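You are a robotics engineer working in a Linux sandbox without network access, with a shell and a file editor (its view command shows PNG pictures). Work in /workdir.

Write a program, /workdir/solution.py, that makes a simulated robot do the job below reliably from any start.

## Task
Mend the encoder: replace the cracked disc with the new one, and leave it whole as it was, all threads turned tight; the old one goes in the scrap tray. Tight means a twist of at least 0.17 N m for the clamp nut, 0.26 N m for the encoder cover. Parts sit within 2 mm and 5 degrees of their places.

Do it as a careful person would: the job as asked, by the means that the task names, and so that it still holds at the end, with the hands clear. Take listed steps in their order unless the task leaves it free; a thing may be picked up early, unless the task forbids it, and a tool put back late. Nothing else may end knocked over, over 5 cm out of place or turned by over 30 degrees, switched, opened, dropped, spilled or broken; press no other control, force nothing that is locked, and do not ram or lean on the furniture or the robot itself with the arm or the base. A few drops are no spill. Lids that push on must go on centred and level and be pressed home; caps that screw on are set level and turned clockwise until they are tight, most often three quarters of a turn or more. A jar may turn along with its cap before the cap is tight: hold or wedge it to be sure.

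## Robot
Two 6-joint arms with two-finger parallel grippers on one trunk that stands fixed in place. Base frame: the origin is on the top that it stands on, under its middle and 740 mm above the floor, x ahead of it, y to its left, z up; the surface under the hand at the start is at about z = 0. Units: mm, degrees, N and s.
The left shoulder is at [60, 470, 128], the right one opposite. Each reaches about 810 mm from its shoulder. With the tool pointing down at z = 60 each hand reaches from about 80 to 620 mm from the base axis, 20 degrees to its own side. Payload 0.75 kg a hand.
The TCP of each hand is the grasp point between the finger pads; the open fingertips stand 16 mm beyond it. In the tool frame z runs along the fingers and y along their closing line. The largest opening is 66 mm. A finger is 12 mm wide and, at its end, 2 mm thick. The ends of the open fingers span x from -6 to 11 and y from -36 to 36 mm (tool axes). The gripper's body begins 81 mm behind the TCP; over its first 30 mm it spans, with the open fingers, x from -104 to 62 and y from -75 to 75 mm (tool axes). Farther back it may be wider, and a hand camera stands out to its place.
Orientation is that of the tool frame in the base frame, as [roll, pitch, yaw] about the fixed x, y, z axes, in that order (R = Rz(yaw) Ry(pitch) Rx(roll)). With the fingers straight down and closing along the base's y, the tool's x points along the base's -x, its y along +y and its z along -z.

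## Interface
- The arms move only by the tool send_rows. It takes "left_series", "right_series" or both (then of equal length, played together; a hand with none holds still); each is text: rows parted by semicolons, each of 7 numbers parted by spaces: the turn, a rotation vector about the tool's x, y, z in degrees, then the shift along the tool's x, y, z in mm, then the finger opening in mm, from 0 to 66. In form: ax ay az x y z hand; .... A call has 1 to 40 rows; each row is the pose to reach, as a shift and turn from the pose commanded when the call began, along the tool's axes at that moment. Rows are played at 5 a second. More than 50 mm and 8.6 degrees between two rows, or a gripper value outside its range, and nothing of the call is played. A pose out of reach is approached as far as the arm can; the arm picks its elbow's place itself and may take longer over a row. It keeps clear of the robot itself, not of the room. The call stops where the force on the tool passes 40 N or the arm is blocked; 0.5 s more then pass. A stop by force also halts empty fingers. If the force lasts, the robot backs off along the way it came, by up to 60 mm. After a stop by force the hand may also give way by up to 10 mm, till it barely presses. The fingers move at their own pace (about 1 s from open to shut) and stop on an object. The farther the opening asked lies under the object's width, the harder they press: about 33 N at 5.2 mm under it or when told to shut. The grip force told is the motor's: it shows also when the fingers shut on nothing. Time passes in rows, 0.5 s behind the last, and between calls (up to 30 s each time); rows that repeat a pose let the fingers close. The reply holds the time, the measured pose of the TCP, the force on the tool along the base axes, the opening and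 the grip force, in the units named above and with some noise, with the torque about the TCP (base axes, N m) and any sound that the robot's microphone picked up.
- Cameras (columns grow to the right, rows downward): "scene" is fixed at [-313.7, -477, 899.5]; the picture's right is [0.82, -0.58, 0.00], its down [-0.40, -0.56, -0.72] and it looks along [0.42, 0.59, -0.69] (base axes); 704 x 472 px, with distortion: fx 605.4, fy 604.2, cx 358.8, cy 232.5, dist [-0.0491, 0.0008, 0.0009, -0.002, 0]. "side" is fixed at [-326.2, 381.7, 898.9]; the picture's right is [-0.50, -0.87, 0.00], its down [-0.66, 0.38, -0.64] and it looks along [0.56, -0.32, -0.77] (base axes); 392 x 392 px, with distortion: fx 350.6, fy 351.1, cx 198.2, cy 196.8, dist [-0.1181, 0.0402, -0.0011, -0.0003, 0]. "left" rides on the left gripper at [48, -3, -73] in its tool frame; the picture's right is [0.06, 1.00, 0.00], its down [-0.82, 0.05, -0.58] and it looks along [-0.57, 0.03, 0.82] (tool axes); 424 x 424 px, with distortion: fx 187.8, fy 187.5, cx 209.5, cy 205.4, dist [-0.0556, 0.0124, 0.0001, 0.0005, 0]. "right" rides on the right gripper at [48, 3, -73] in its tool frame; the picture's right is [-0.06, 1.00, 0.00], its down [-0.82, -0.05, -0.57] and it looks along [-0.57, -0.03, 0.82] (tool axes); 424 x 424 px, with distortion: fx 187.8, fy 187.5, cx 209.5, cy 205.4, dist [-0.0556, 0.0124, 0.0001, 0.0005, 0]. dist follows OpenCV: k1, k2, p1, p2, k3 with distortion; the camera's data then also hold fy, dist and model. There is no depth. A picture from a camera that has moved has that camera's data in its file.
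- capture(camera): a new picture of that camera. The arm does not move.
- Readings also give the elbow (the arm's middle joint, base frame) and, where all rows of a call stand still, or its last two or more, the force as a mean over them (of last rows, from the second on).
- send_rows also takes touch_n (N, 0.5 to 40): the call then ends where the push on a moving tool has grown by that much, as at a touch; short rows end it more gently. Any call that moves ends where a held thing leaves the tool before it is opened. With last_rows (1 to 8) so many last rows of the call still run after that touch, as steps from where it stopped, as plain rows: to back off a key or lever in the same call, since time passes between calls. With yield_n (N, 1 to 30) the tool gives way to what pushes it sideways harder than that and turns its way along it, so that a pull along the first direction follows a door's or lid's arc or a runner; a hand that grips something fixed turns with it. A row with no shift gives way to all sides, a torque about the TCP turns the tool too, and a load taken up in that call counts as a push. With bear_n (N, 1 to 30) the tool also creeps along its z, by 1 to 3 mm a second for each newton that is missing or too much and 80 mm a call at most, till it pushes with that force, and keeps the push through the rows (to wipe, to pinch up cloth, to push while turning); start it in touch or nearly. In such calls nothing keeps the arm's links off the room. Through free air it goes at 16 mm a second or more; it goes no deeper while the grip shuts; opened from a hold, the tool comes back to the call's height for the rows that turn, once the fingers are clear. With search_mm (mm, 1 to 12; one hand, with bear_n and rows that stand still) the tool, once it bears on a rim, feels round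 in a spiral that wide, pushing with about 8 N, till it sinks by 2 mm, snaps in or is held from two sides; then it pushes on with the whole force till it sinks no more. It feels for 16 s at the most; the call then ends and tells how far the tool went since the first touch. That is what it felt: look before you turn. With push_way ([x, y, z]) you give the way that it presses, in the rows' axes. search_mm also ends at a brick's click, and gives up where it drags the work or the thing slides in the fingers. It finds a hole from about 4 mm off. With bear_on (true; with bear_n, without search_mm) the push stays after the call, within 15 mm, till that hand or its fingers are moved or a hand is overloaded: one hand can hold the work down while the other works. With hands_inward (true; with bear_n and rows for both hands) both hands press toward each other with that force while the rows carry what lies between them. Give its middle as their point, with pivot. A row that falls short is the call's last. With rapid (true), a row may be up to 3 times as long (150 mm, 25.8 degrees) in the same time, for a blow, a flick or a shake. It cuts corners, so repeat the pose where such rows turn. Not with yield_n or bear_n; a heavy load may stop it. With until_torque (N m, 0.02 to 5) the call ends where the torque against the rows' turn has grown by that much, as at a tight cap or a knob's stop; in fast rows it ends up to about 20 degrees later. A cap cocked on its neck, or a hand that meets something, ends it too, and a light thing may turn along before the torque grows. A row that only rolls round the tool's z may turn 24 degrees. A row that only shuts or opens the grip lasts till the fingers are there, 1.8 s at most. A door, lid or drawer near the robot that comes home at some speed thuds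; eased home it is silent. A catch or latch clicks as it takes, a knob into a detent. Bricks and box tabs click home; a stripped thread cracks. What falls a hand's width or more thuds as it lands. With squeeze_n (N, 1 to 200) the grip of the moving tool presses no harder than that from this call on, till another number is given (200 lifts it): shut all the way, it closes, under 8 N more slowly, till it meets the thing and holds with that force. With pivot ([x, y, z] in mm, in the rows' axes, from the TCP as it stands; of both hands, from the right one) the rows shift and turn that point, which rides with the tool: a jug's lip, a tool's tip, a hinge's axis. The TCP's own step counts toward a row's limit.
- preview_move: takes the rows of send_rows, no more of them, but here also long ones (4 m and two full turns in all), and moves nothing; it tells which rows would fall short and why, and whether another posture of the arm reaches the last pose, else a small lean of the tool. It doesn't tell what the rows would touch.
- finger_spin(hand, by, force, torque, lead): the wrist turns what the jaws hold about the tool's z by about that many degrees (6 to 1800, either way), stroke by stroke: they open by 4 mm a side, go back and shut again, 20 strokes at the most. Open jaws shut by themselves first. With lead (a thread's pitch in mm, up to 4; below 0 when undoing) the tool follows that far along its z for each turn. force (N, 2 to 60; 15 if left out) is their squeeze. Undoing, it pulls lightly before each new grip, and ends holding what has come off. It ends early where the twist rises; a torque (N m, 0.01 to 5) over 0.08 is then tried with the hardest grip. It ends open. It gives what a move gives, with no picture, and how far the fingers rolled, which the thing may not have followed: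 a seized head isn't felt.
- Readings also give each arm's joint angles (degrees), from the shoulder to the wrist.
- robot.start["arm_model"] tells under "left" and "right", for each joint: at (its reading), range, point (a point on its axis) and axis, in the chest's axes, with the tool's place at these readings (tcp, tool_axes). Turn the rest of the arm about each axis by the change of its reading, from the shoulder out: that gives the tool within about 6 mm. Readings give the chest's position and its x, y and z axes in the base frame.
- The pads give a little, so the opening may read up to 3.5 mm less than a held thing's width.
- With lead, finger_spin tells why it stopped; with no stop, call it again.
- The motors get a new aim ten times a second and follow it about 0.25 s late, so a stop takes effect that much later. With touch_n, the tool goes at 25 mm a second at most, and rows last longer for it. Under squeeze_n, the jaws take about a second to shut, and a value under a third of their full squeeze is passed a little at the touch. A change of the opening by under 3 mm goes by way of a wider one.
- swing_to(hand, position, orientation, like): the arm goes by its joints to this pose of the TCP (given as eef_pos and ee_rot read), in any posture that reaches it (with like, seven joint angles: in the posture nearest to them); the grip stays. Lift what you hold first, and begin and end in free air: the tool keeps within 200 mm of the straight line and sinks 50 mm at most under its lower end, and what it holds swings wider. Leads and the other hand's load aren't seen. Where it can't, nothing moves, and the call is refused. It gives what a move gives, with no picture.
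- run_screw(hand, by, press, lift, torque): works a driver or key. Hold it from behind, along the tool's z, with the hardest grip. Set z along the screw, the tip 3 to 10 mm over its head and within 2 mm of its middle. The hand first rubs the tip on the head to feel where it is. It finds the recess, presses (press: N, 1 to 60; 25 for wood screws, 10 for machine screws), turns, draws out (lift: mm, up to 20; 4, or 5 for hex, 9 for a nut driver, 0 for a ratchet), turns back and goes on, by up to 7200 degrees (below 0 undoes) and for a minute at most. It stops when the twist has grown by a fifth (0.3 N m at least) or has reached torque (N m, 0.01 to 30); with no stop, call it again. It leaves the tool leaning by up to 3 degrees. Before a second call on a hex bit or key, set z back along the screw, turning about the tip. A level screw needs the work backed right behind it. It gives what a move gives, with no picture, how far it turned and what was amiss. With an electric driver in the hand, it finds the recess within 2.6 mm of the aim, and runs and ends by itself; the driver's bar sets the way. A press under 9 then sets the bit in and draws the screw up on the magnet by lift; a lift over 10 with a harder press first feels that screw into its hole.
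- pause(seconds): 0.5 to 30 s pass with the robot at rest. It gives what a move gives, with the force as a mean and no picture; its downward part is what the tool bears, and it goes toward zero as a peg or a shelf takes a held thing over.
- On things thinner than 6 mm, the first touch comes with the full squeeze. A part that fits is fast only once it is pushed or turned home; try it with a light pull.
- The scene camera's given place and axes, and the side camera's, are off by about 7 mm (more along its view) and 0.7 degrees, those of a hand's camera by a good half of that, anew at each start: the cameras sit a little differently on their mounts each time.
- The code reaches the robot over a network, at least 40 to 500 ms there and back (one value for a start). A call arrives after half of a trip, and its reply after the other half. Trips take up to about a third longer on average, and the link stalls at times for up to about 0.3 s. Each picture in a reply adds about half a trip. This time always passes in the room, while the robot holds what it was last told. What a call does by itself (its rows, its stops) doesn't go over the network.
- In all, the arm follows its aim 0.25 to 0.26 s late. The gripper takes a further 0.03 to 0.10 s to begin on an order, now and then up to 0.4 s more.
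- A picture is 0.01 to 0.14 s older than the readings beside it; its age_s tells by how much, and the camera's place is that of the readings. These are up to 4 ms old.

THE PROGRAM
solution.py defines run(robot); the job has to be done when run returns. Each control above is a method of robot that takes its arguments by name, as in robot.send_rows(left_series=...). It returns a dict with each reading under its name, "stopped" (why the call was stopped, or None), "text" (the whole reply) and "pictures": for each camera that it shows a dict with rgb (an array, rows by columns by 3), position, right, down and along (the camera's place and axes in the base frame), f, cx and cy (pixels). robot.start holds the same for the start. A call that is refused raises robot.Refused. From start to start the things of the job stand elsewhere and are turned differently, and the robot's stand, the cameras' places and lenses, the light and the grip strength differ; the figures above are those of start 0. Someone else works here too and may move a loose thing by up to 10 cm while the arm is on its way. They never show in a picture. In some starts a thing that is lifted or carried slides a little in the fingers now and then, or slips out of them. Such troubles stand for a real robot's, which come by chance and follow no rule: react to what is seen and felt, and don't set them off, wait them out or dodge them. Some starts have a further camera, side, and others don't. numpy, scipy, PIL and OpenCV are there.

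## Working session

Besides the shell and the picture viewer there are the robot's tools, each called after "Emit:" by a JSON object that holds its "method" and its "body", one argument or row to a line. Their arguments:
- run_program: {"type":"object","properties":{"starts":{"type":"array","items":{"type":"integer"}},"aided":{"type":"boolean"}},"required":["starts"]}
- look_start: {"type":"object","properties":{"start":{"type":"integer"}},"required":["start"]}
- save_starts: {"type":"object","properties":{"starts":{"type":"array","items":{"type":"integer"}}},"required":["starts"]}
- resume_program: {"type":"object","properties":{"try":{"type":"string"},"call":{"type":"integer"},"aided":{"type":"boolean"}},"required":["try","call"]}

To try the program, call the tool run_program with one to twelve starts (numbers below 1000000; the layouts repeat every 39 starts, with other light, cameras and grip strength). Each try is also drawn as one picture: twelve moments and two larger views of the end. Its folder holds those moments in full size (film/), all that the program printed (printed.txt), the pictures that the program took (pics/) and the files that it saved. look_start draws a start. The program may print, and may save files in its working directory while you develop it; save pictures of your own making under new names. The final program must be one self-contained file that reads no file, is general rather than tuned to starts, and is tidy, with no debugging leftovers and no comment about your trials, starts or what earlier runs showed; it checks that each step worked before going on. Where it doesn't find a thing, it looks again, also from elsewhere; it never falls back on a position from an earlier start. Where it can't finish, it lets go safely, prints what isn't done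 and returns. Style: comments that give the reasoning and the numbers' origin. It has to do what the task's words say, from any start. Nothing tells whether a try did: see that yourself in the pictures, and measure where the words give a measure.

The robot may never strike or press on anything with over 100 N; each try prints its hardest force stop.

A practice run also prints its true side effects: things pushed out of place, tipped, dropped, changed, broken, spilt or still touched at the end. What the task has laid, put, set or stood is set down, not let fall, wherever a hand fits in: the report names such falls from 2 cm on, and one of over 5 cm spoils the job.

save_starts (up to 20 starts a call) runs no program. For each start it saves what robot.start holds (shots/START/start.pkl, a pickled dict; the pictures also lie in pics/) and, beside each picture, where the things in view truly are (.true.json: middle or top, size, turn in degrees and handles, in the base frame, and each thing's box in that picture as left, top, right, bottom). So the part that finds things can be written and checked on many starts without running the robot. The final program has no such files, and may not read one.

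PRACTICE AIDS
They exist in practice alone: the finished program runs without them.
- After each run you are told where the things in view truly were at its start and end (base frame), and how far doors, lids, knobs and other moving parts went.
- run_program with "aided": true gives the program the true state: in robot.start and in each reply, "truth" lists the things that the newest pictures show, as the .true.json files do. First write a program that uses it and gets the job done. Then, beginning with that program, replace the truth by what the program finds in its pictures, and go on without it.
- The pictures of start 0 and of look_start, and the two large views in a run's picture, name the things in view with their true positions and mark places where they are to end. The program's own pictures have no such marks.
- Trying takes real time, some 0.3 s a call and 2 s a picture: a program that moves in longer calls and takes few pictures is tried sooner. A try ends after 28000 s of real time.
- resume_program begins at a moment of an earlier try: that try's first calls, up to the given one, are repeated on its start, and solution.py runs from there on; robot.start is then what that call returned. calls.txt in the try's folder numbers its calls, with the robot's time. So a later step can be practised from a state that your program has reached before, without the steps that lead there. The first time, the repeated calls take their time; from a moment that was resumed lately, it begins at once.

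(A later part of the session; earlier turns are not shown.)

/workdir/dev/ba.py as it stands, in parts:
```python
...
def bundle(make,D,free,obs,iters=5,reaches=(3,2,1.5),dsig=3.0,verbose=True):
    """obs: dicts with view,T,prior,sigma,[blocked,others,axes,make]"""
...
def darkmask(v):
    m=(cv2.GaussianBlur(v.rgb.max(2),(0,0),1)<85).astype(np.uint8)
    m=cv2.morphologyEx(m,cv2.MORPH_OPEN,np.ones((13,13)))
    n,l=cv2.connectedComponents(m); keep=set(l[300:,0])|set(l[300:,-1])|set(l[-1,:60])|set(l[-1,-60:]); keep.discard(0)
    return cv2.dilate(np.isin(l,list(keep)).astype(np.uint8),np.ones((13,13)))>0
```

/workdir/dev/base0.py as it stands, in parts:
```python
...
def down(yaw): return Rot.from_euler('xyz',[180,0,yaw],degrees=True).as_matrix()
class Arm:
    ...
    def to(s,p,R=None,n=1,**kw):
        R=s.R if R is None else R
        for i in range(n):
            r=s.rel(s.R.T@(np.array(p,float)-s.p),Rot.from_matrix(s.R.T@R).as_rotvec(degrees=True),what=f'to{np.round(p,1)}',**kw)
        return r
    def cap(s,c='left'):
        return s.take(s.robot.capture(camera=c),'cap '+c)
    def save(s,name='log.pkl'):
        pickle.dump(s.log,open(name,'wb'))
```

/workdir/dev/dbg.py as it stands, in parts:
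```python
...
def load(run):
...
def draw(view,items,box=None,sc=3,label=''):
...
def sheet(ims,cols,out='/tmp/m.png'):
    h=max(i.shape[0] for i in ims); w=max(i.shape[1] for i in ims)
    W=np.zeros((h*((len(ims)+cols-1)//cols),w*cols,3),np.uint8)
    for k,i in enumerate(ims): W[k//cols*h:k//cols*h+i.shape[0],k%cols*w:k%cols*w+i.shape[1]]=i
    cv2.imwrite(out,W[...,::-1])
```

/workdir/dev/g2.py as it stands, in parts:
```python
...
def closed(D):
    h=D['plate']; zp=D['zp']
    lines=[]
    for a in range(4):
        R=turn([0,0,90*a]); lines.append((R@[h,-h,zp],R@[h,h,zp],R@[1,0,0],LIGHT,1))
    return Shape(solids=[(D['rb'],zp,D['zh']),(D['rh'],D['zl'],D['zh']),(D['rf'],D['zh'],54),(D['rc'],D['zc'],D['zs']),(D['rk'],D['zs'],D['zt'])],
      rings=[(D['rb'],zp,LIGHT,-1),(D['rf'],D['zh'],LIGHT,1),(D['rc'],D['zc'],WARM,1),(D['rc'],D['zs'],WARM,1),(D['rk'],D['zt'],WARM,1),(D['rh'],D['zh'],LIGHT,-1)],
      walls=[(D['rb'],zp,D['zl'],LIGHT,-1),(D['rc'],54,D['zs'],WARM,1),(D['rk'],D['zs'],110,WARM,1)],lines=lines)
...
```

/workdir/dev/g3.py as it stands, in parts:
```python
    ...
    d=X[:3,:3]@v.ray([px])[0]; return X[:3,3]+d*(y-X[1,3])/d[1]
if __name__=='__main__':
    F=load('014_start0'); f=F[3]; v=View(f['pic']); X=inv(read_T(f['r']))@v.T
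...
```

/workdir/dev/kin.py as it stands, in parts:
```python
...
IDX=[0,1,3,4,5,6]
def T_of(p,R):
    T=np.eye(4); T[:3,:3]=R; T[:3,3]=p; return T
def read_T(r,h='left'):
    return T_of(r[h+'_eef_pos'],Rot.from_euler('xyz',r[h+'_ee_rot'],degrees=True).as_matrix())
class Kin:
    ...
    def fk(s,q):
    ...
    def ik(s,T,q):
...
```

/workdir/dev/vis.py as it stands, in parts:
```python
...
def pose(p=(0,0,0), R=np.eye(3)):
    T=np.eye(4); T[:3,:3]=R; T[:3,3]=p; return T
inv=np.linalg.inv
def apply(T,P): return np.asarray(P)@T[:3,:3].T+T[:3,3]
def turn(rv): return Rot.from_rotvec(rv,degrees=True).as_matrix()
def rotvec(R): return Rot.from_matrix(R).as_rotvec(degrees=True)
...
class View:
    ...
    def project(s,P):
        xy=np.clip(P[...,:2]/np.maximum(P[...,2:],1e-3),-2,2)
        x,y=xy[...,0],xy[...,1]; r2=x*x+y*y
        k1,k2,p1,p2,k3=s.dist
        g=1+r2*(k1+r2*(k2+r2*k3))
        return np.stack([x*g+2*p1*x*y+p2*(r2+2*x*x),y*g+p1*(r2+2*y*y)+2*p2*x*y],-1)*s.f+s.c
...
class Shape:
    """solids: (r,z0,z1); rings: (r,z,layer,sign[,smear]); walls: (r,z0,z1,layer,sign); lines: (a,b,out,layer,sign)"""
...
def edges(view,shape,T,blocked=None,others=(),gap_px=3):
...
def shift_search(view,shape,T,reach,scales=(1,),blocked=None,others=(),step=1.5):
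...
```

View /tmp/m.png

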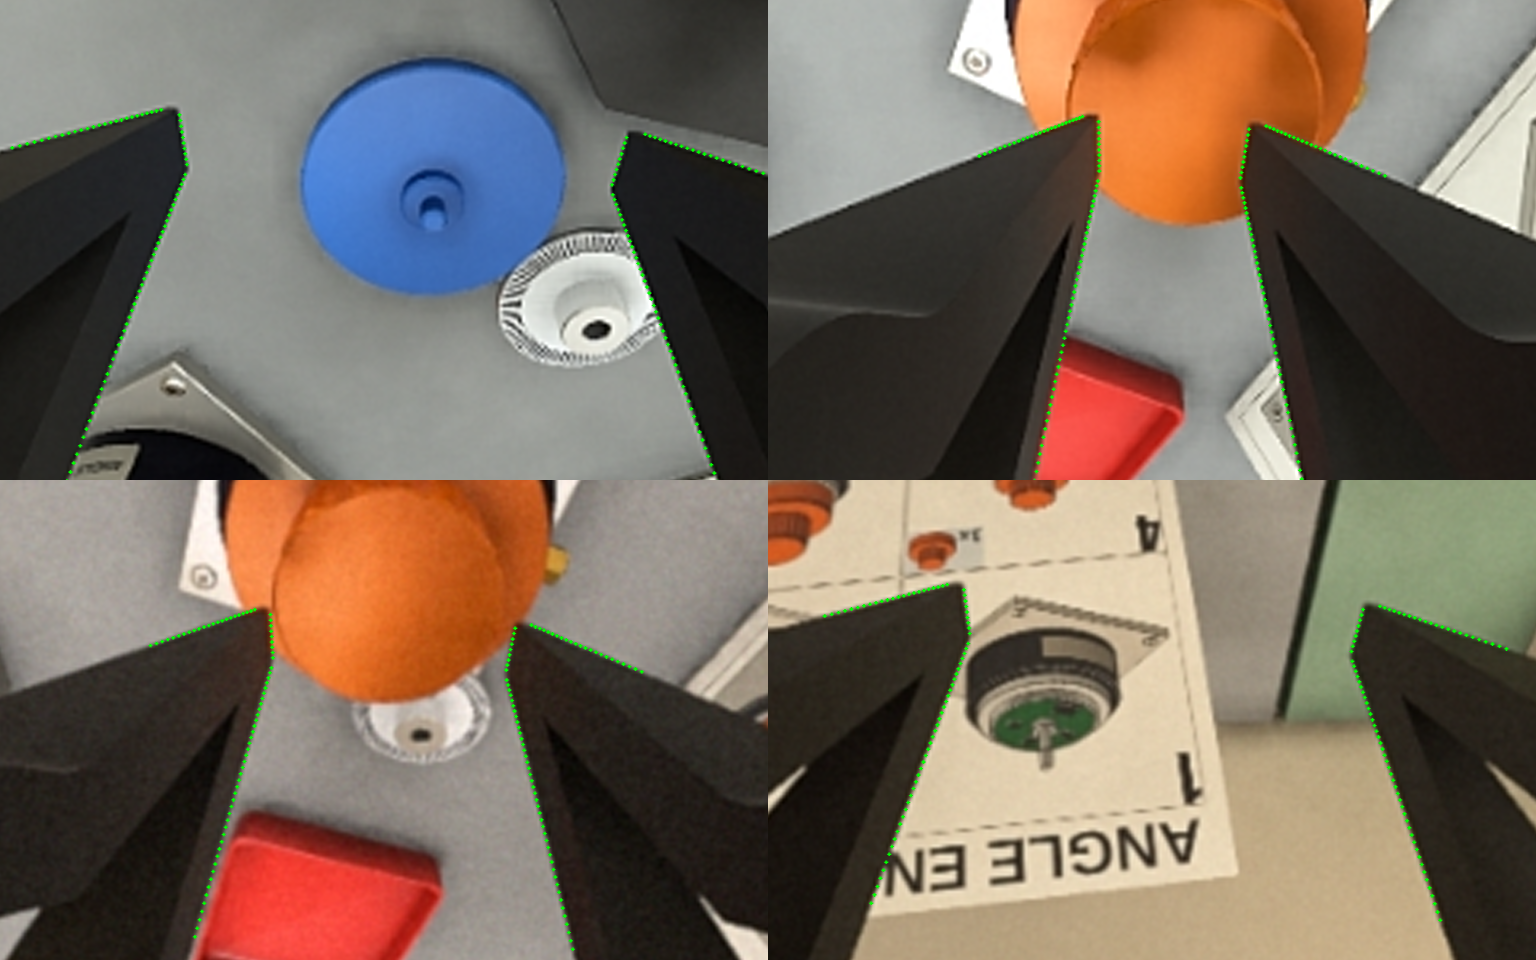

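```bash
cd /workdir/dev && cat > g5.py <<'EOF'
from ba import *
from kin import *
from g2 import closed
from scipy.optimize import least_squares
D=dict(plate=62.2,zp=5.7,rb=48.9,rh=49.9,zl=40,zh=45,rf=42.6,rc=39.5,zc=54.3,zs=79.85,rk=23.65,zt=110)
G,FT=pickle.load(open('/tmp/fing.pkl','rb'))
sh=closed(D); ALL={}
for st in (0,1,2,5,8,10,17,19):
    F=load(f'014_start{st}'); K=Kin(F[0]['start']); X0=inv(read_T(F[0]['start']))@View(F[0]['pic']).T; X=inv(FT[st])
    obs=[]; W=None
    for k in range(2,len(F)):
        f=F[k]; v=View(f['pic']); c=f['truth']['encoder cover']['centre']; bl=darkmask(v)
        tool=v.T@inv(X0); q=K.ik(tool,np.array(f['r']['left_joint angles'])[IDX])
        T0=inv(tool@X)@(pose([c[0],c[1],0]) if W is None else W)
        T,sc=shift_search(v,sh,T0,24,(.94,.97,1,1.03,1.06),bl)
        r=fit(v,sh,T,T0,[20,20,20,5,5,5],blocked=bl,full=True)
        if len(r)<3: continue
        T,ql,I=r
        if k==3: W=tool@X@T
        if ql>0.7 and len(I['E'])>200: obs.append((k,tool,q,T,ql))
    ALL[st]=(obs,K,X,X0,c)
pickle.dump(ALL,open('/tmp/encobs.pkl','wb'))
EOF
python g5.py; cat > g6.py <<'EOF'
from ba import *
from kin import *
from scipy.optimize import least_squares
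ALL=pickle.load(open('/tmp/encobs.pkl','rb'))
for st,(obs,K,X,X0,c) in ALL.items():
    def res(p,show=False):
        Xc=pose(p[6:9],turn(p[9:12]))@X; W=pose([c[0]+p[12],c[1]+p[13],p[14]]); out=[]
        for k,tool,q,T,ql in obs:
            true=tool@inv(K.fk(q)[0])@K.fk(q+p[:6])[0]
            E=true@Xc@T; top=apply(E,[0,0,80])-apply(W,[0,0,80])
            e=np.r_[top,rotvec(E[:3,:3])]
            if show: print('   ',k,round(ql,2),e,q.round(0))
            out.append(e/[.4,.4,.5,.3,.3,.2])
        return np.r_[np.concatenate(out),p[:6]/2,p[6:9]/3,p[9:12]/.4,p[12:15]/3]
    r=least_squares(res,np.zeros(15),loss='soft_l1')
    print(st,'dq',r.x[:6],'dX',r.x[6:12],'dW',r.x[12:],'rms',np.sqrt(np.mean(r.fun**2)).round(2))
    if st in (0,5): res(r.x,True)
EOF
python g6.py
```

```text
0 dq [-0.48  0.54  0.02  1.57 -0.9   2.69] dX [-0.9  -0.4  -1.31  0.18  0.49 -0.06] dW [ 0.75 -4.96 -2.39] rms 0.51
    2 0.88 [-0.37 -0.07 -0.55  0.04  0.02  0.  ] [71. -2. 95. -0. 88. -0.]
    3 0.92 [-0.07 -0.02  0.15 -0.01 -0.04  0.02] [ 71.   1. 105.   0.  75.   1.]
    4 0.89 [ 0.11 -0.05 -0.06 -0.01 -0.01  0.02] [ 71.   1. 105.   0.  75.   1.]
    5 0.9 [ 0.08  0.02 -0.05 -0.02 -0.03  0.04] [ 71.   1. 105.   0.  74.   1.]
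    6 0.9 [ 0.1   0.04  0.01 -0.04 -0.05  0.02] [ 71.   1. 105.   0.  74.   1.]
    7 0.85 [-0.15  0.05  0.17 -0.04  0.03  0.07] [ 71.   0. 105.   0.  74.  81.]
    8 0.87 [ 0.04  0.01  0.24 -0.04  0.01 -0.03] [ 71.   0. 105.   0.  74. 152.]
    9 0.85 [-0.08  0.13 -0.1  -0.05  0.07  0.06] [ 71.   0. 106.   0.  74.  82.]
    10 0.87 [-0.09  0.11  0.03 -0.03 -0.06  0.03] [ 71.   1. 105.   0.  75.   1.]
    11 0.88 [ 0.08  0.11  0.18 -0.    0.05 -0.13] [ 71.   1. 105.   0.  75. -79.]
    12 0.91 [ 0.06 -0.09  0.11 -0.07  0.02 -0.07] [  71.    1.  105.    0.   75. -149.]
    13 0.88 [ 0.11  0.02  0.09 -0.04  0.07 -0.13] [ 71.   1. 105.   0.  74. -79.]
    14 0.88 [ 0.01  0.18 -0.01 -0.02 -0.06  0.02] [ 71.   1. 105.   0.  74.   1.]
    15 0.92 [ 0.09  0.05 -0.39  0.18  0.07 -0.04] [71.  2. 98.  0. 83. -0.]
    16 0.9 [-0.1  -0.02 -0.61 -0.04 -0.01 -0.01] [ 71.  -1. 100.  -1.  83.   2.]
    17 0.86 [-0.1   0.21 -0.05 -0.14 -0.17  0.05] [ 70.  -4. 104.   1.  78.  -2.]
    18 0.94 [ 0.16 -0.03 -0.61  0.21  0.15 -0.02] [70.  3. 95.  1. 86. -1.]
    19 0.88 [-0.09  0.04  0.24 -0.05 -0.15  0.01] [ 71.  -2. 102.   1.  79.   3.]
    20 0.71 [ 0.82 -1.    0.4   0.   -0.22  0.18] [ 84. -20. 137.  -0.  62.  44.]
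    23 0.79 [-0.26 -0.45  0.24 -0.05  0.15 -0.11] [ 54.  -9. 126.  -0.  62. -56.]
1 dq [-0.26  0.33 -0.26 -0.12  0.33 -3.58] dX [-2.1   0.47 -1.26  0.26  0.41  0.07] dW [ 0.66 -1.03 -1.97] rms 0.83
2 dq [-0.09  0.45  0.19 -0.25 -0.59 -0.72] dX [-0.48  0.04 -1.38  0.11  0.48  0.03] dW [-0.56 -2.35 -2.1 ] rms 0.6
5 dq [-0.08  0.96 -0.58  0.25  1.94  1.17] dX [-0.51 -0.88 -1.17  0.19  0.32 -0.04] dW [-5.66 -5.38 -1.45] rms 0.64
    2 0.85 [ 0.04 -0.07 -0.39  0.02 -0.09  0.02] [71. -1. 94. -0. 88.  1.]
    3 0.83 [-0.13 -0.11 -0.02  0.01  0.04 -0.  ] [ 71.   1. 105.   0.  75.   1.]
    4 0.82 [-0.08 -0.04  0.01 -0.03  0.05  0.01] [ 71.   1. 105.   0.  75.   1.]
    5 0.81 [-0.09  0.29  0.02 -0.08  0.05  0.05] [ 71.   1. 105.   0.  75.   1.]
    6 0.82 [-0.06  0.15 -0.08 -0.    0.03  0.01] [ 71.   1. 105.  -0.  75.   1.]
    7 0.84 [-0.3   0.08  0.27 -0.12 -0.11  0.13] [ 71.   0. 106.   0.  75.  80.]
    8 0.83 [-0.24  0.05  0.39 -0.09  0.03  0.01] [ 71.  -0. 106.   0.  75. 151.]
    9 0.85 [-0.13 -0.    0.36 -0.11 -0.11  0.08] [ 71.   0. 106.   0.  75.  82.]
    10 0.8 [-0.18  0.02 -0.23 -0.02 -0.01 -0.02] [ 71.   0. 106.   0.  75.   0.]
    11 0.77 [-0.08  0.16  0.12 -0.15  0.19 -0.23] [ 71.   0. 106.   0.  75. -80.]
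    12 0.84 [ 0.22  0.11  0.25 -0.17  0.26 -0.09] [  71.    0.  106.    0.   75. -150.]
    13 0.76 [ 0.46  0.02  0.15 -0.13  0.18 -0.1 ] [ 71.   0. 106.   0.  75. -80.]
    14 0.79 [ 0.3  -0.21 -0.04 -0.14 -0.04  0.11] [ 70.   0. 106.   0.  75.   1.]
    15 0.82 [ 0.11  0.01 -0.32  0.21  0.08 -0.06] [71.  2. 98. -0. 83. -0.]
    16 0.82 [ 0.11  0.08 -0.28  0.05  0.02  0.03] [71. -1. 99. -0. 84.  2.]
    17 0.74 [ 0.06  0.2  -0.21  0.    0.02  0.04] [ 70.  -4. 103.   1.  78.  -2.]
    18 0.87 [ 0.01 -0.17 -0.45  0.24  0.14 -0.01] [71.  2. 96.  0. 85.  0.]
    19 0.85 [ 0.07  0.09  0.03  0.03 -0.07  0.04] [ 71.  -2. 102.   2.  79.   2.]
    20 0.73 [ 0.27 -1.64  0.92  0.02 -0.2   0.29] [ 83. -20. 137.  -0.  62.  44.]
    23 0.77 [-0.31 -0.34 -0.19 -0.    0.29 -0.28] [ 53.  -9. 126.   0.  61. -57.]
8 dq [ 0.06  0.95 -0.14 -0.21 -1.93  7.95] dX [-1.92  0.82 -0.65  0.25  0.31 -0.08] dW [ 6.5  -2.49 -2.9 ] rms 0.77
10 dq [-1.14  0.87 -0.87  2.19  1.1   0.5 ] dX [-0.32  0.6   0.1   0.11  0.2  -0.02] dW [-0.71 -5.08 -1.21] rms 0.49
17 dq [ 0.54  0.5   0.16 -1.25 -1.07 -2.45] dX [-2.34 -0.32 -0.17  0.08  0.34  0.06] dW [ 0.84 -2.04 -1.44] rms 0.53
19 dq [-1.26  0.69 -0.31  3.2  -1.5   1.12] dX [-1.13 -0.34 -0.76  0.1   0.25 -0.04] dW [ 6.18 -5.49 -2.03] rms 1.06
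```

```bash
cd /workdir/dev && cat > g7.py <<'EOF'
from dbg import *
from kin import *
ims=[]
for st,cam in ((0,'scene'),(0,'side'),(5,'side'),(2,'scene')):
    L=pickle.load(open(f'/workdir/runs/014_start{st}/log.pkl','rb'))
    r=[r for w,r in L if 'left_eef_pos' in r][-1]; pic=[r for w,r in L if cam in r.get('pictures',{})][-1]['pictures'][cam]
    v=View(pic); T=inv(v.T)@read_T(r)
    box=np.array([[x,y,z] for x in (-104,62) for y in (-75,75) for z in (-81,-111)])
    ax=np.array([[0,0,z] for z in range(-200,17,12)])
    ims.append(draw(v,[(v.project(apply(T,box)),(0,255,0)),(v.project(apply(T,ax)),(255,255,0)),(v.project(apply(T,[[48,-3,-73]])),(255,0,255))],170,4))
sheet(ims,2)
EOF
python g7.py
```

```text
(no output)
```

View /tmp/m.png

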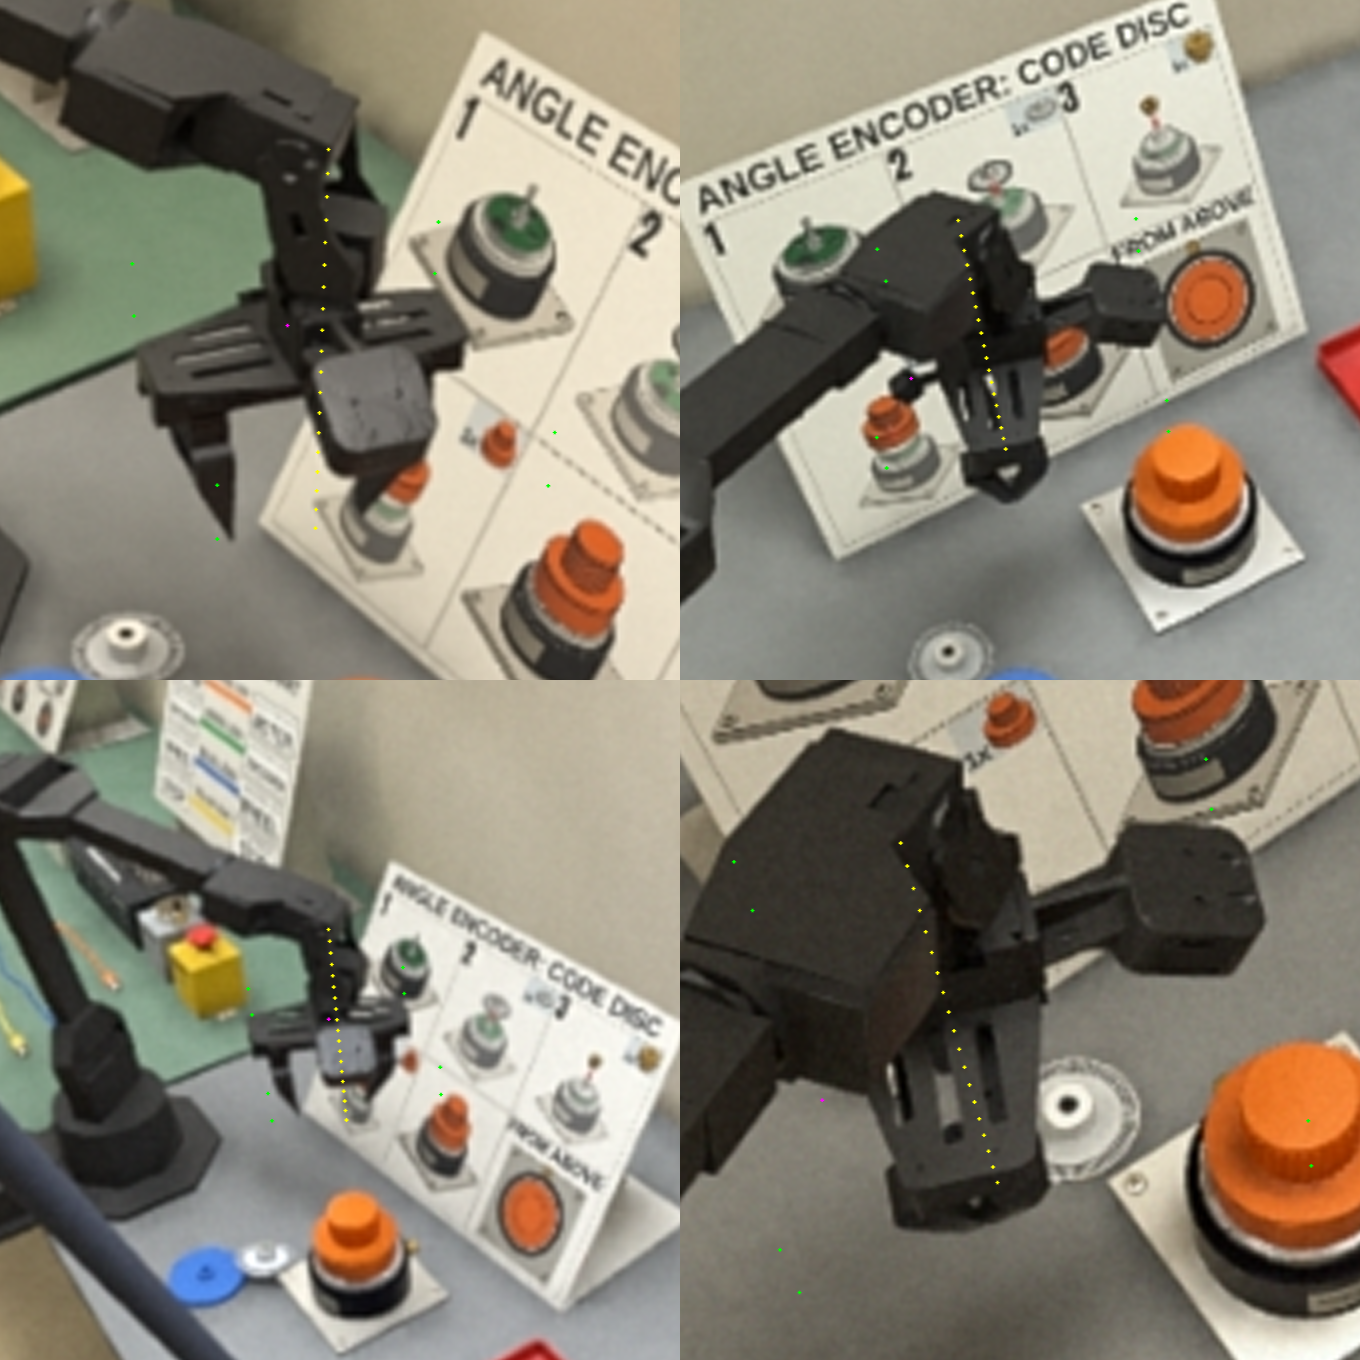

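```bash
cd /workdir/dev && cat > g8.py <<'EOF'
from ba import *
from kin import *
import json,glob
G,FT=pickle.load(open('/tmp/fing.pkl','rb'))
S0=pickle.load(open('/workdir/shots/0/start.pkl','rb')); K=Kin(S0); X0=inv(read_T(S0))@View(S0['pictures']['left']).T
X=pose([-0.9,-0.4,-1.31],turn([0.18,0.49,-0.06]))@inv(FT[0]); dq=np.array([-0.48,0.54,0.02,1.57,-0.9,2.69]); W=pose([175.75,135.04,-2.39])
def pic(n):
    f=glob.glob(f'/workdir/runs/0[01]*_start0/pics/{n:03d}_left.json'); f=[x for x in f if 7<=int(x.split('/')[3][:3])<=13][-1]
    p=json.load(open(f)); p['rgb']=cv2.imread(f[:-4]+'png')[...,::-1]
    v=View(p); tool=v.T@inv(X0); yaw=np.degrees(np.arctan2(tool[1,0],tool[0,0]))
    q=K.ik(tool,[71,0,105,0,75,(yaw-110+180)%360-180]); v.tool=K.fk(q+dq)[0]; v.T=v.tool@X
    return v
def base(D,pcb=True):
    h=D['plate']; zp=D['zp']; lines=[]
    for a in range(4):
        R=turn([0,0,90*a]); lines.append((R@[h,-h,zp],R@[h,h,zp],R@[1,0,0],LIGHT,1))
    return Shape(solids=[(D['rb'],zp,D['zh']),(D['rh'],D['zl'],D['zh']),(D['rf'],D['zh'],D['zf']),(D['rt'],54,D['ztr']),(D['rp'],54,D['zpcb']),(4,60,D['zsh'])],
      rings=[(D['rb'],zp,LIGHT,-1),(D['rf'],D['zh'],LIGHT,1),(D['rh'],D['zh'],LIGHT,-1),(D['rf'],D['zf'],LIGHT,1),(D['rp'],D['zpcb'],LIGHT,-1),(D['rs'],D['zsh'],LIGHT,1),(D['rco'],D['zco'],LIGHT,1)],
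      walls=[(D['rb'],zp,D['zl'],LIGHT,-1),(D['rs'],68,D['zsh'],LIGHT,1)],lines=lines)
def nut(D):
    return Shape(solids=[(D['rn'],D['zn'],19),(D['rnc'],0,D['zn'])],rings=[(D['rn'],19,WARM,1),(D['rn'],D['zn'],WARM,1),(D['rnb'],19,LIGHT,-1)],walls=[(D['rn'],D['zn'],19,WARM,1)])
def disc(D):
    return Shape(solids=[(D['rhub'],D['zd'],D['zhub'])],rings=[(D['rd'],D['zd'],LIGHT,1),(D['ro'],D['zd'],LIGHT,-1),(D['ri'],D['zd'],LIGHT,1),(D['rbore'],D['zhub'],LIGHT,-1),(D['rhub'],D['zhub'],LIGHT,0)])
D=dict(plate=62.2,zp=5.7,rb=48.9,rh=49.9,zl=40,zh=45,rf=42.6,zf=54,rt=35,ztr=62,rp=31,zpcb=63,rs=4,zsh=100,rco=8,zco=68,
       rn=12.3,zn=7,rnc=9,rnb=4.6,rd=30,ro=29,ri=21.7,zd=2,rbore=4.5,zhub=16,rhub=11)
if __name__=='__main__':
    ims=[]
    obs=[]
    for n in (263,267,271,277):
        v=pic(n); T0=inv(v.T)@W; obs.append(dict(view=v,T=T0,prior=T0,sigma=[1,1,1,.3,.3,.3],blocked=darkmask(v)))
    bundle(base,D,['zf','rp','zpcb','rs','zsh','rco','zco','rf','zh'],obs,8,(3,2,1.5),verbose=False); print(D)
    ims+=[draw(o['view'],[(edges(o['view'],base(D),o['T'],o['blocked'])[1],(0,255,0))],150,3.4) for o in obs[1:3]]
    obs=[]
    for n in (82,85,89,94,97,100):
        v=pic(n); T0=inv(v.T)@W@pose([0,0,84]); obs.append(dict(view=v,T=T0,prior=T0,sigma=[.5,.5,.5,.3,.3,.3],blocked=darkmask(v)))
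    for n,p in ((271,None),(316,None)):
        pass
    bundle(nut,D,['rn','zn','rnb'],obs,6,(3,2,1.5)); print([ (inv(W)@o['view'].T@o['T'])[:3,3] for o in obs])
    ims+=[draw(o['view'],[(edges(o['view'],nut(D),o['T'],o['blocked'])[1],(0,255,0))],75,6.8) for o in obs[2:3]]
    obs=[]
    for n in (271,274,277,280,283):
        v=pic(n); T0=inv(v.T)@pose([169.75,333,-2.4]); T,sc=shift_search(v,disc(D),T0,10,(.97,1,1.03),darkmask(v),step=1); obs.append(dict(view=v,T=T,prior=T0,sigma=[5,5,3,.5,.5,.5],blocked=darkmask(v)))
    bundle(disc,D,['ro','ri','zd','rbore','rhub'],obs,6,(2,1.5,1.2)); print([ (o['view'].T@o['T'])[:3,3] for o in obs])
    ims+=[draw(o['view'],[(edges(o['view'],disc(D),o['T'],o['blocked'])[1],(0,255,0))],150,3.4) for o in obs[2:5]]
    sheet(ims,3); print(D)
EOF
python g8.py
```

```text
{'plate': 62.2, 'zp': 5.7, 'rb': 48.9, 'rh': 49.9, 'zl': 40, 'zh': 44.35, 'rf': 43.01, 'zf': 52.91, 'rt': 35, 'ztr': 62, 'rp': 31.93, 'zpcb': 61.87, 'rs': 3.22, 'zsh': 97.83, 'rco': 7.89, 'zco': 68.08, 'rn': 12.3, 'zn': 7, 'rnc': 9, 'rnb': 4.6, 'rd': 30, 'ro': 29, 'ri': 21.7, 'zd': 2, 'rbore': 4.5, 'zhub': 16, 'rhub': 11}
0 q 0.642 {'rn': 12.23, 'zn': 8.23, 'rnb': 4.58}
1 q 0.732 {'rn': 12.2, 'zn': 8.86, 'rnb': 4.57}
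2 q 0.783 {'rn': 12.18, 'zn': 9.15, 'rnb': 4.57}
3 q 0.787 {'rn': 12.17, 'zn': 9.27, 'rnb': 4.57}
4 q 0.788 {'rn': 12.17, 'zn': 9.32, 'rnb': 4.57}
5 q 0.788 {'rn': 12.17, 'zn': 9.35, 'rnb': 4.57}
sd {'rn': 0.04, 'zn': 0.23, 'rnb': 0.05}
  edge ('nut', np.int64(0)) n 311 strong 0.95 med 0.04 mad 0.2 str 38.0
  edge ('nut', np.int64(1)) n 144 strong 0.85 med -0.11 mad 0.28 str 23.0
  edge ('nut', np.int64(2)) n 117 strong 0.88 med 0.01 mad 0.25 str 53.0
  edge ('nut', np.int64(3)) n 42 strong 0.9 med -0.57 mad 0.75 str 27.0
[array([ 0.3 ,  0.01, 84.12]), array([ 0.26,  0.05, 83.98]), array([ 0.3 ,  0.12, 84.21]), array([ 0.22,  0.61, 84.27]), array([ 0.08,  1.02, 84.16]), array([ 0.12, -0.01, 84.15])]
0 q 0.507 {'ro': 28.88, 'ri': 22.0, 'zd': 2.36, 'rbore': 4.47, 'rhub': 10.88}
1 q 0.72 {'ro': 28.8, 'ri': 22.24, 'zd': 2.57, 'rbore': 4.47, 'rhub': 10.85}
2 q 0.795 {'ro': 28.8, 'ri': 22.36, 'zd': 2.67, 'rbore': 4.49, 'rhub': 10.79}
3 q 0.819 {'ro': 28.81, 'ri': 22.4, 'zd': 2.73, 'rbore': 4.49, 'rhub': 10.69}
4 q 0.827 {'ro': 28.81, 'ri': 22.42, 'zd': 2.84, 'rbore': 4.49, 'rhub': 10.56}
5 q 0.85 {'ro': 28.81, 'ri': 22.42, 'zd': 2.98, 'rbore': 4.49, 'rhub': 10.47}
sd {'ro': 0.05, 'ri': 0.03, 'zd': 0.17, 'rbore': 0.06, 'rhub': 0.05}
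  edge ('disc', np.int64(0)) n 412 strong 0.98 med 0.02 mad 0.11 str 67.0
  edge ('disc', np.int64(1)) n 397 strong 0.86 med -0.41 mad 0.5 str 20.0
  edge ('disc', np.int64(2)) n 332 strong 0.94 med 0.01 mad 0.08 str 63.0
  edge ('disc', np.int64(3)) n 89 strong 1.0 med -0.07 mad 0.2 str 141.0
  edge ('disc', np.int64(4)) n 183 strong 0.93 med -0.24 mad 0.33 str 45.0
[array([170.16, 334.12,  -1.6 ]), array([170.29, 333.36,  -2.17]), array([170.51, 333.36,  -1.77]), array([170.2 , 333.29,  -0.77]), array([170.15, 333.38,  -0.7 ])]
{'plate': 62.2, 'zp': 5.7, 'rb': 48.9, 'rh': 49.9, 'zl': 40, 'zh': 44.35, 'rf': 43.01, 'zf': 52.91, 'rt': 35, 'ztr': 62, 'rp': 31.93, 'zpcb': 61.87, 'rs': 3.22, 'zsh': 97.83, 'rco': 7.89, 'zco': 68.08, 'rn': 12.17, 'zn': 9.35, 'rnc': 9, 'rnb': 4.57, 'rd': 30, 'ro': 28.81, 'ri': 22.42, 'zd': 2.98, 'rbore': 4.49, 'zhub': 16, 'rhub': 10.47}
```

View /tmp/m.png

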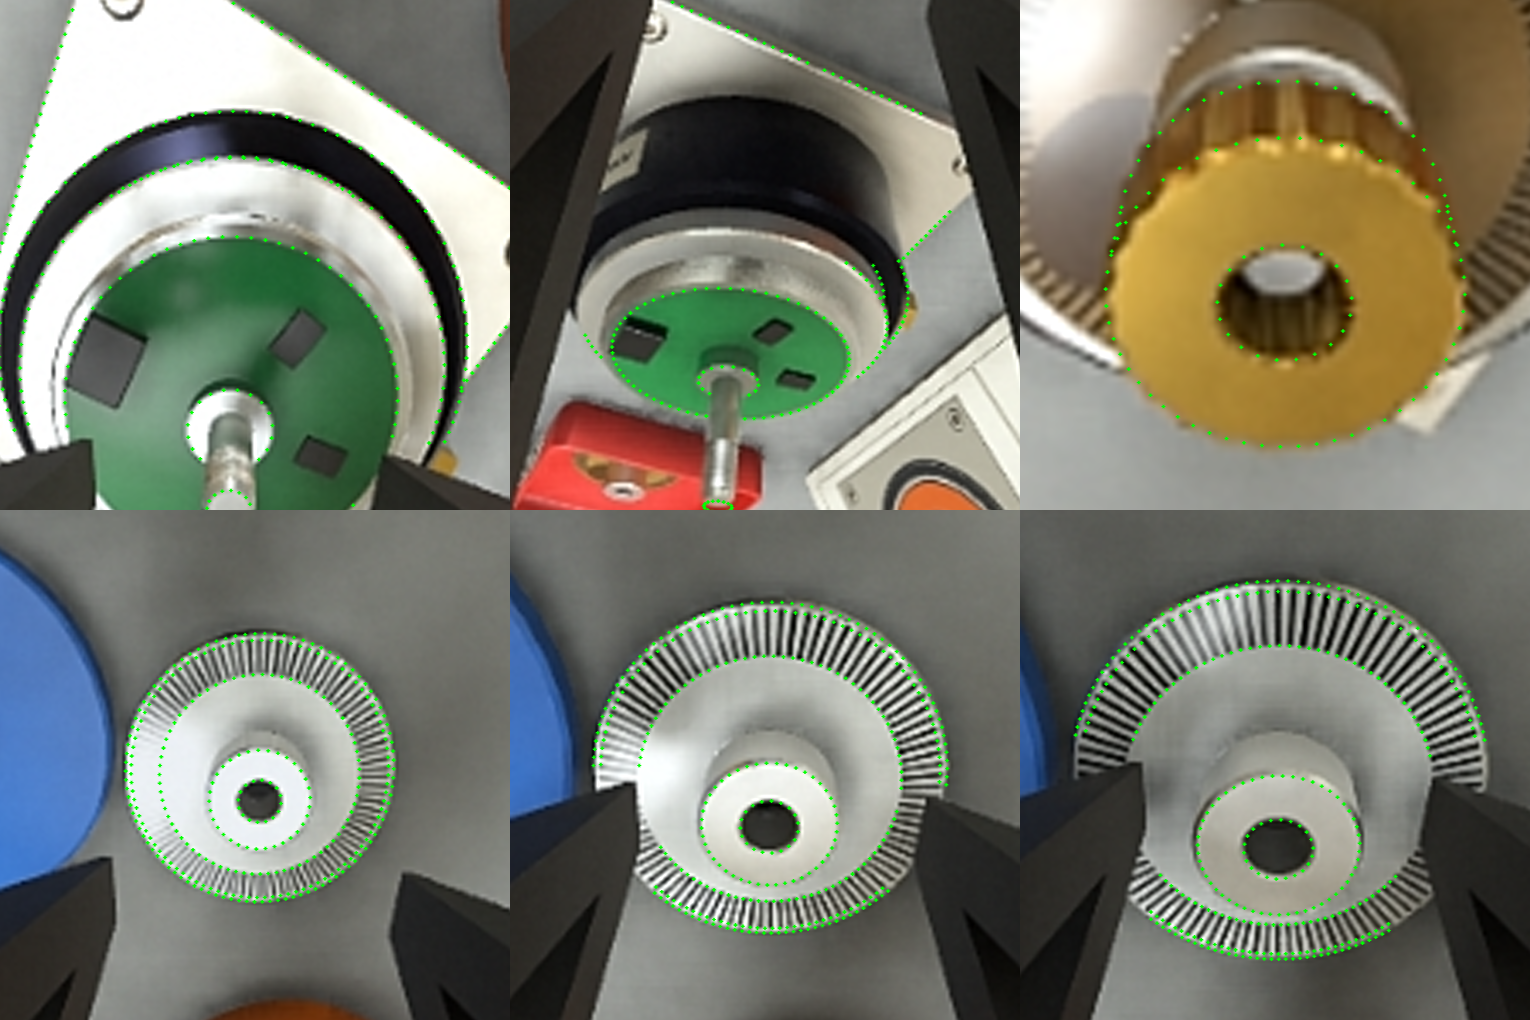

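```bash
cd /workdir && cat > dev/an4.py <<'EOF'
import pickle,json,numpy as np,glob,sys
sys.path.insert(0,'dev')
from kin import *
from scipy.optimize import least_squares
np.set_printoptions(precision=2,suppress=True,linewidth=200)
for st in (0,1,2,5,8,10,17,19):
    L=pickle.load(open(f'runs/014_start{st}/log.pkl','rb'))
    K=Kin(L[0][1]); C=None; QC=[];QA=[];FF=[]
    for what,r in L:
        if 'left_eef_pos' not in r: continue
        q=np.array(r['left_joint angles'])[IDX]; T=read_T(r); qq=K.ik(T,q)
        if what.startswith('rnd'):
            v=np.array(json.loads(what[4:]))
            if C is None: C=prev.copy()
            C=C@T_of(v[3:],Rot.from_rotvec(v[:3],degrees=True).as_matrix())
            QC.append(K.ik(C,q)); QA.append(qq); FF.append(r['left_contact_force']+r['left_moment'])
        prev=T
    QC=np.array(QC);QA=np.array(QA); W=[];RM=[]
    for j in range(6):
        def sim(p):
            a=QA[:-1,j]; c=QC[1:,j]+p[0]
            return np.clip(a,c-p[1],c+p[1])-QA[1:,j]
        best=min((least_squares(sim,[o,.4]) for o in (-.8,-.3,0,.3,.8)),key=lambda r:r.cost)
        W.append(best.x[1]); RM.append(np.sqrt(np.mean(best.fun**2)))
    print(st,'play',np.array(W),'rms',np.array(RM),'Fptp',np.ptp(FF,axis=0))
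EOF
python dev/an4.py
```

```text
0 play [0.34 0.52 0.43 0.11 0.13 0.29] rms [0.13 0.17 0.21 0.11 0.21 0.19] Fptp [ 5.4  10.7   4.8   0.19  0.15  0.2 ]
1 play [0.41 0.6  0.58 0.15 0.17 0.4 ] rms [0.1  0.11 0.16 0.11 0.16 0.18] Fptp [ 5.9  11.3   5.5   0.21  0.17  0.19]
2 play [0.27 0.59 0.54 0.14 0.19 0.26] rms [0.08 0.1  0.15 0.12 0.19 0.14] Fptp [ 6.3  11.4   4.2   0.17  0.16  0.19]
5 play [0.34 0.66 0.56 0.12 0.19 0.31] rms [0.11 0.15 0.19 0.12 0.15 0.19] Fptp [ 5.1  10.1   4.6   0.16  0.14  0.14]
8 play [0.33 0.61 0.56 0.16 0.18 0.41] rms [0.11 0.12 0.15 0.12 0.17 0.19] Fptp [ 4.9  11.3   5.6   0.2   0.16  0.18]
10 play [0.27 0.51 0.55 0.12 0.21 0.39] rms [0.09 0.12 0.17 0.12 0.19 0.16] Fptp [ 4.8  10.9   5.3   0.24  0.15  0.19]
17 play [0.31 0.51 0.48 0.11 0.15 0.38] rms [0.09 0.12 0.11 0.14 0.15 0.15] Fptp [ 2.5  10.9   4.3   0.19  0.16  0.19]
19 play [0.29 0.5  0.47 0.13 0.2  0.18] rms [0.1  0.11 0.14 0.14 0.16 0.12] Fptp [5.4  9.   4.6  0.19 0.19 0.13]
```

```bash
cd /workdir && cat > dev/e12.py <<'EOF'
def run(robot):
    a=Arm(robot)
    try:
        a.to([a.p[0],a.p[1],max(a.p[2],310)])
        for rad,az in ((190,-50),(260,-90),(340,-60),(480,-75)):
            p=[60+rad*np.cos(np.radians(az)),470+rad*np.sin(np.radians(az)),300]
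            a.to(p,down(az+180),n=1,step=40,hold=2); a.cap()
        out=[]
        for p,yaw in (((15,330,90),140),((175,390,25),145),((175,390,25),235),((175,390,25),325),((11,138,25),80),((11,138,25),170)):
            d=a.R.T@(np.array(p,float)-a.p); rv=Rot.from_matrix(a.R.T@down(yaw)).as_rotvec(degrees=True)
            r=robot.preview_move(left_series=' '.join(f'{v:.2f}' for v in [*rv,*d,38]))
            out.append((p,yaw,{k:v for k,v in r.items() if k!='truth'}))
        open('preview.txt','w').write('\n'.join(map(str,out)))
    finally:
        a.save()
        print('\n'*3+' '*2000)
EOF
cat dev/base0.py dev/e12.py > solution.py
```

```text
(no output)
```

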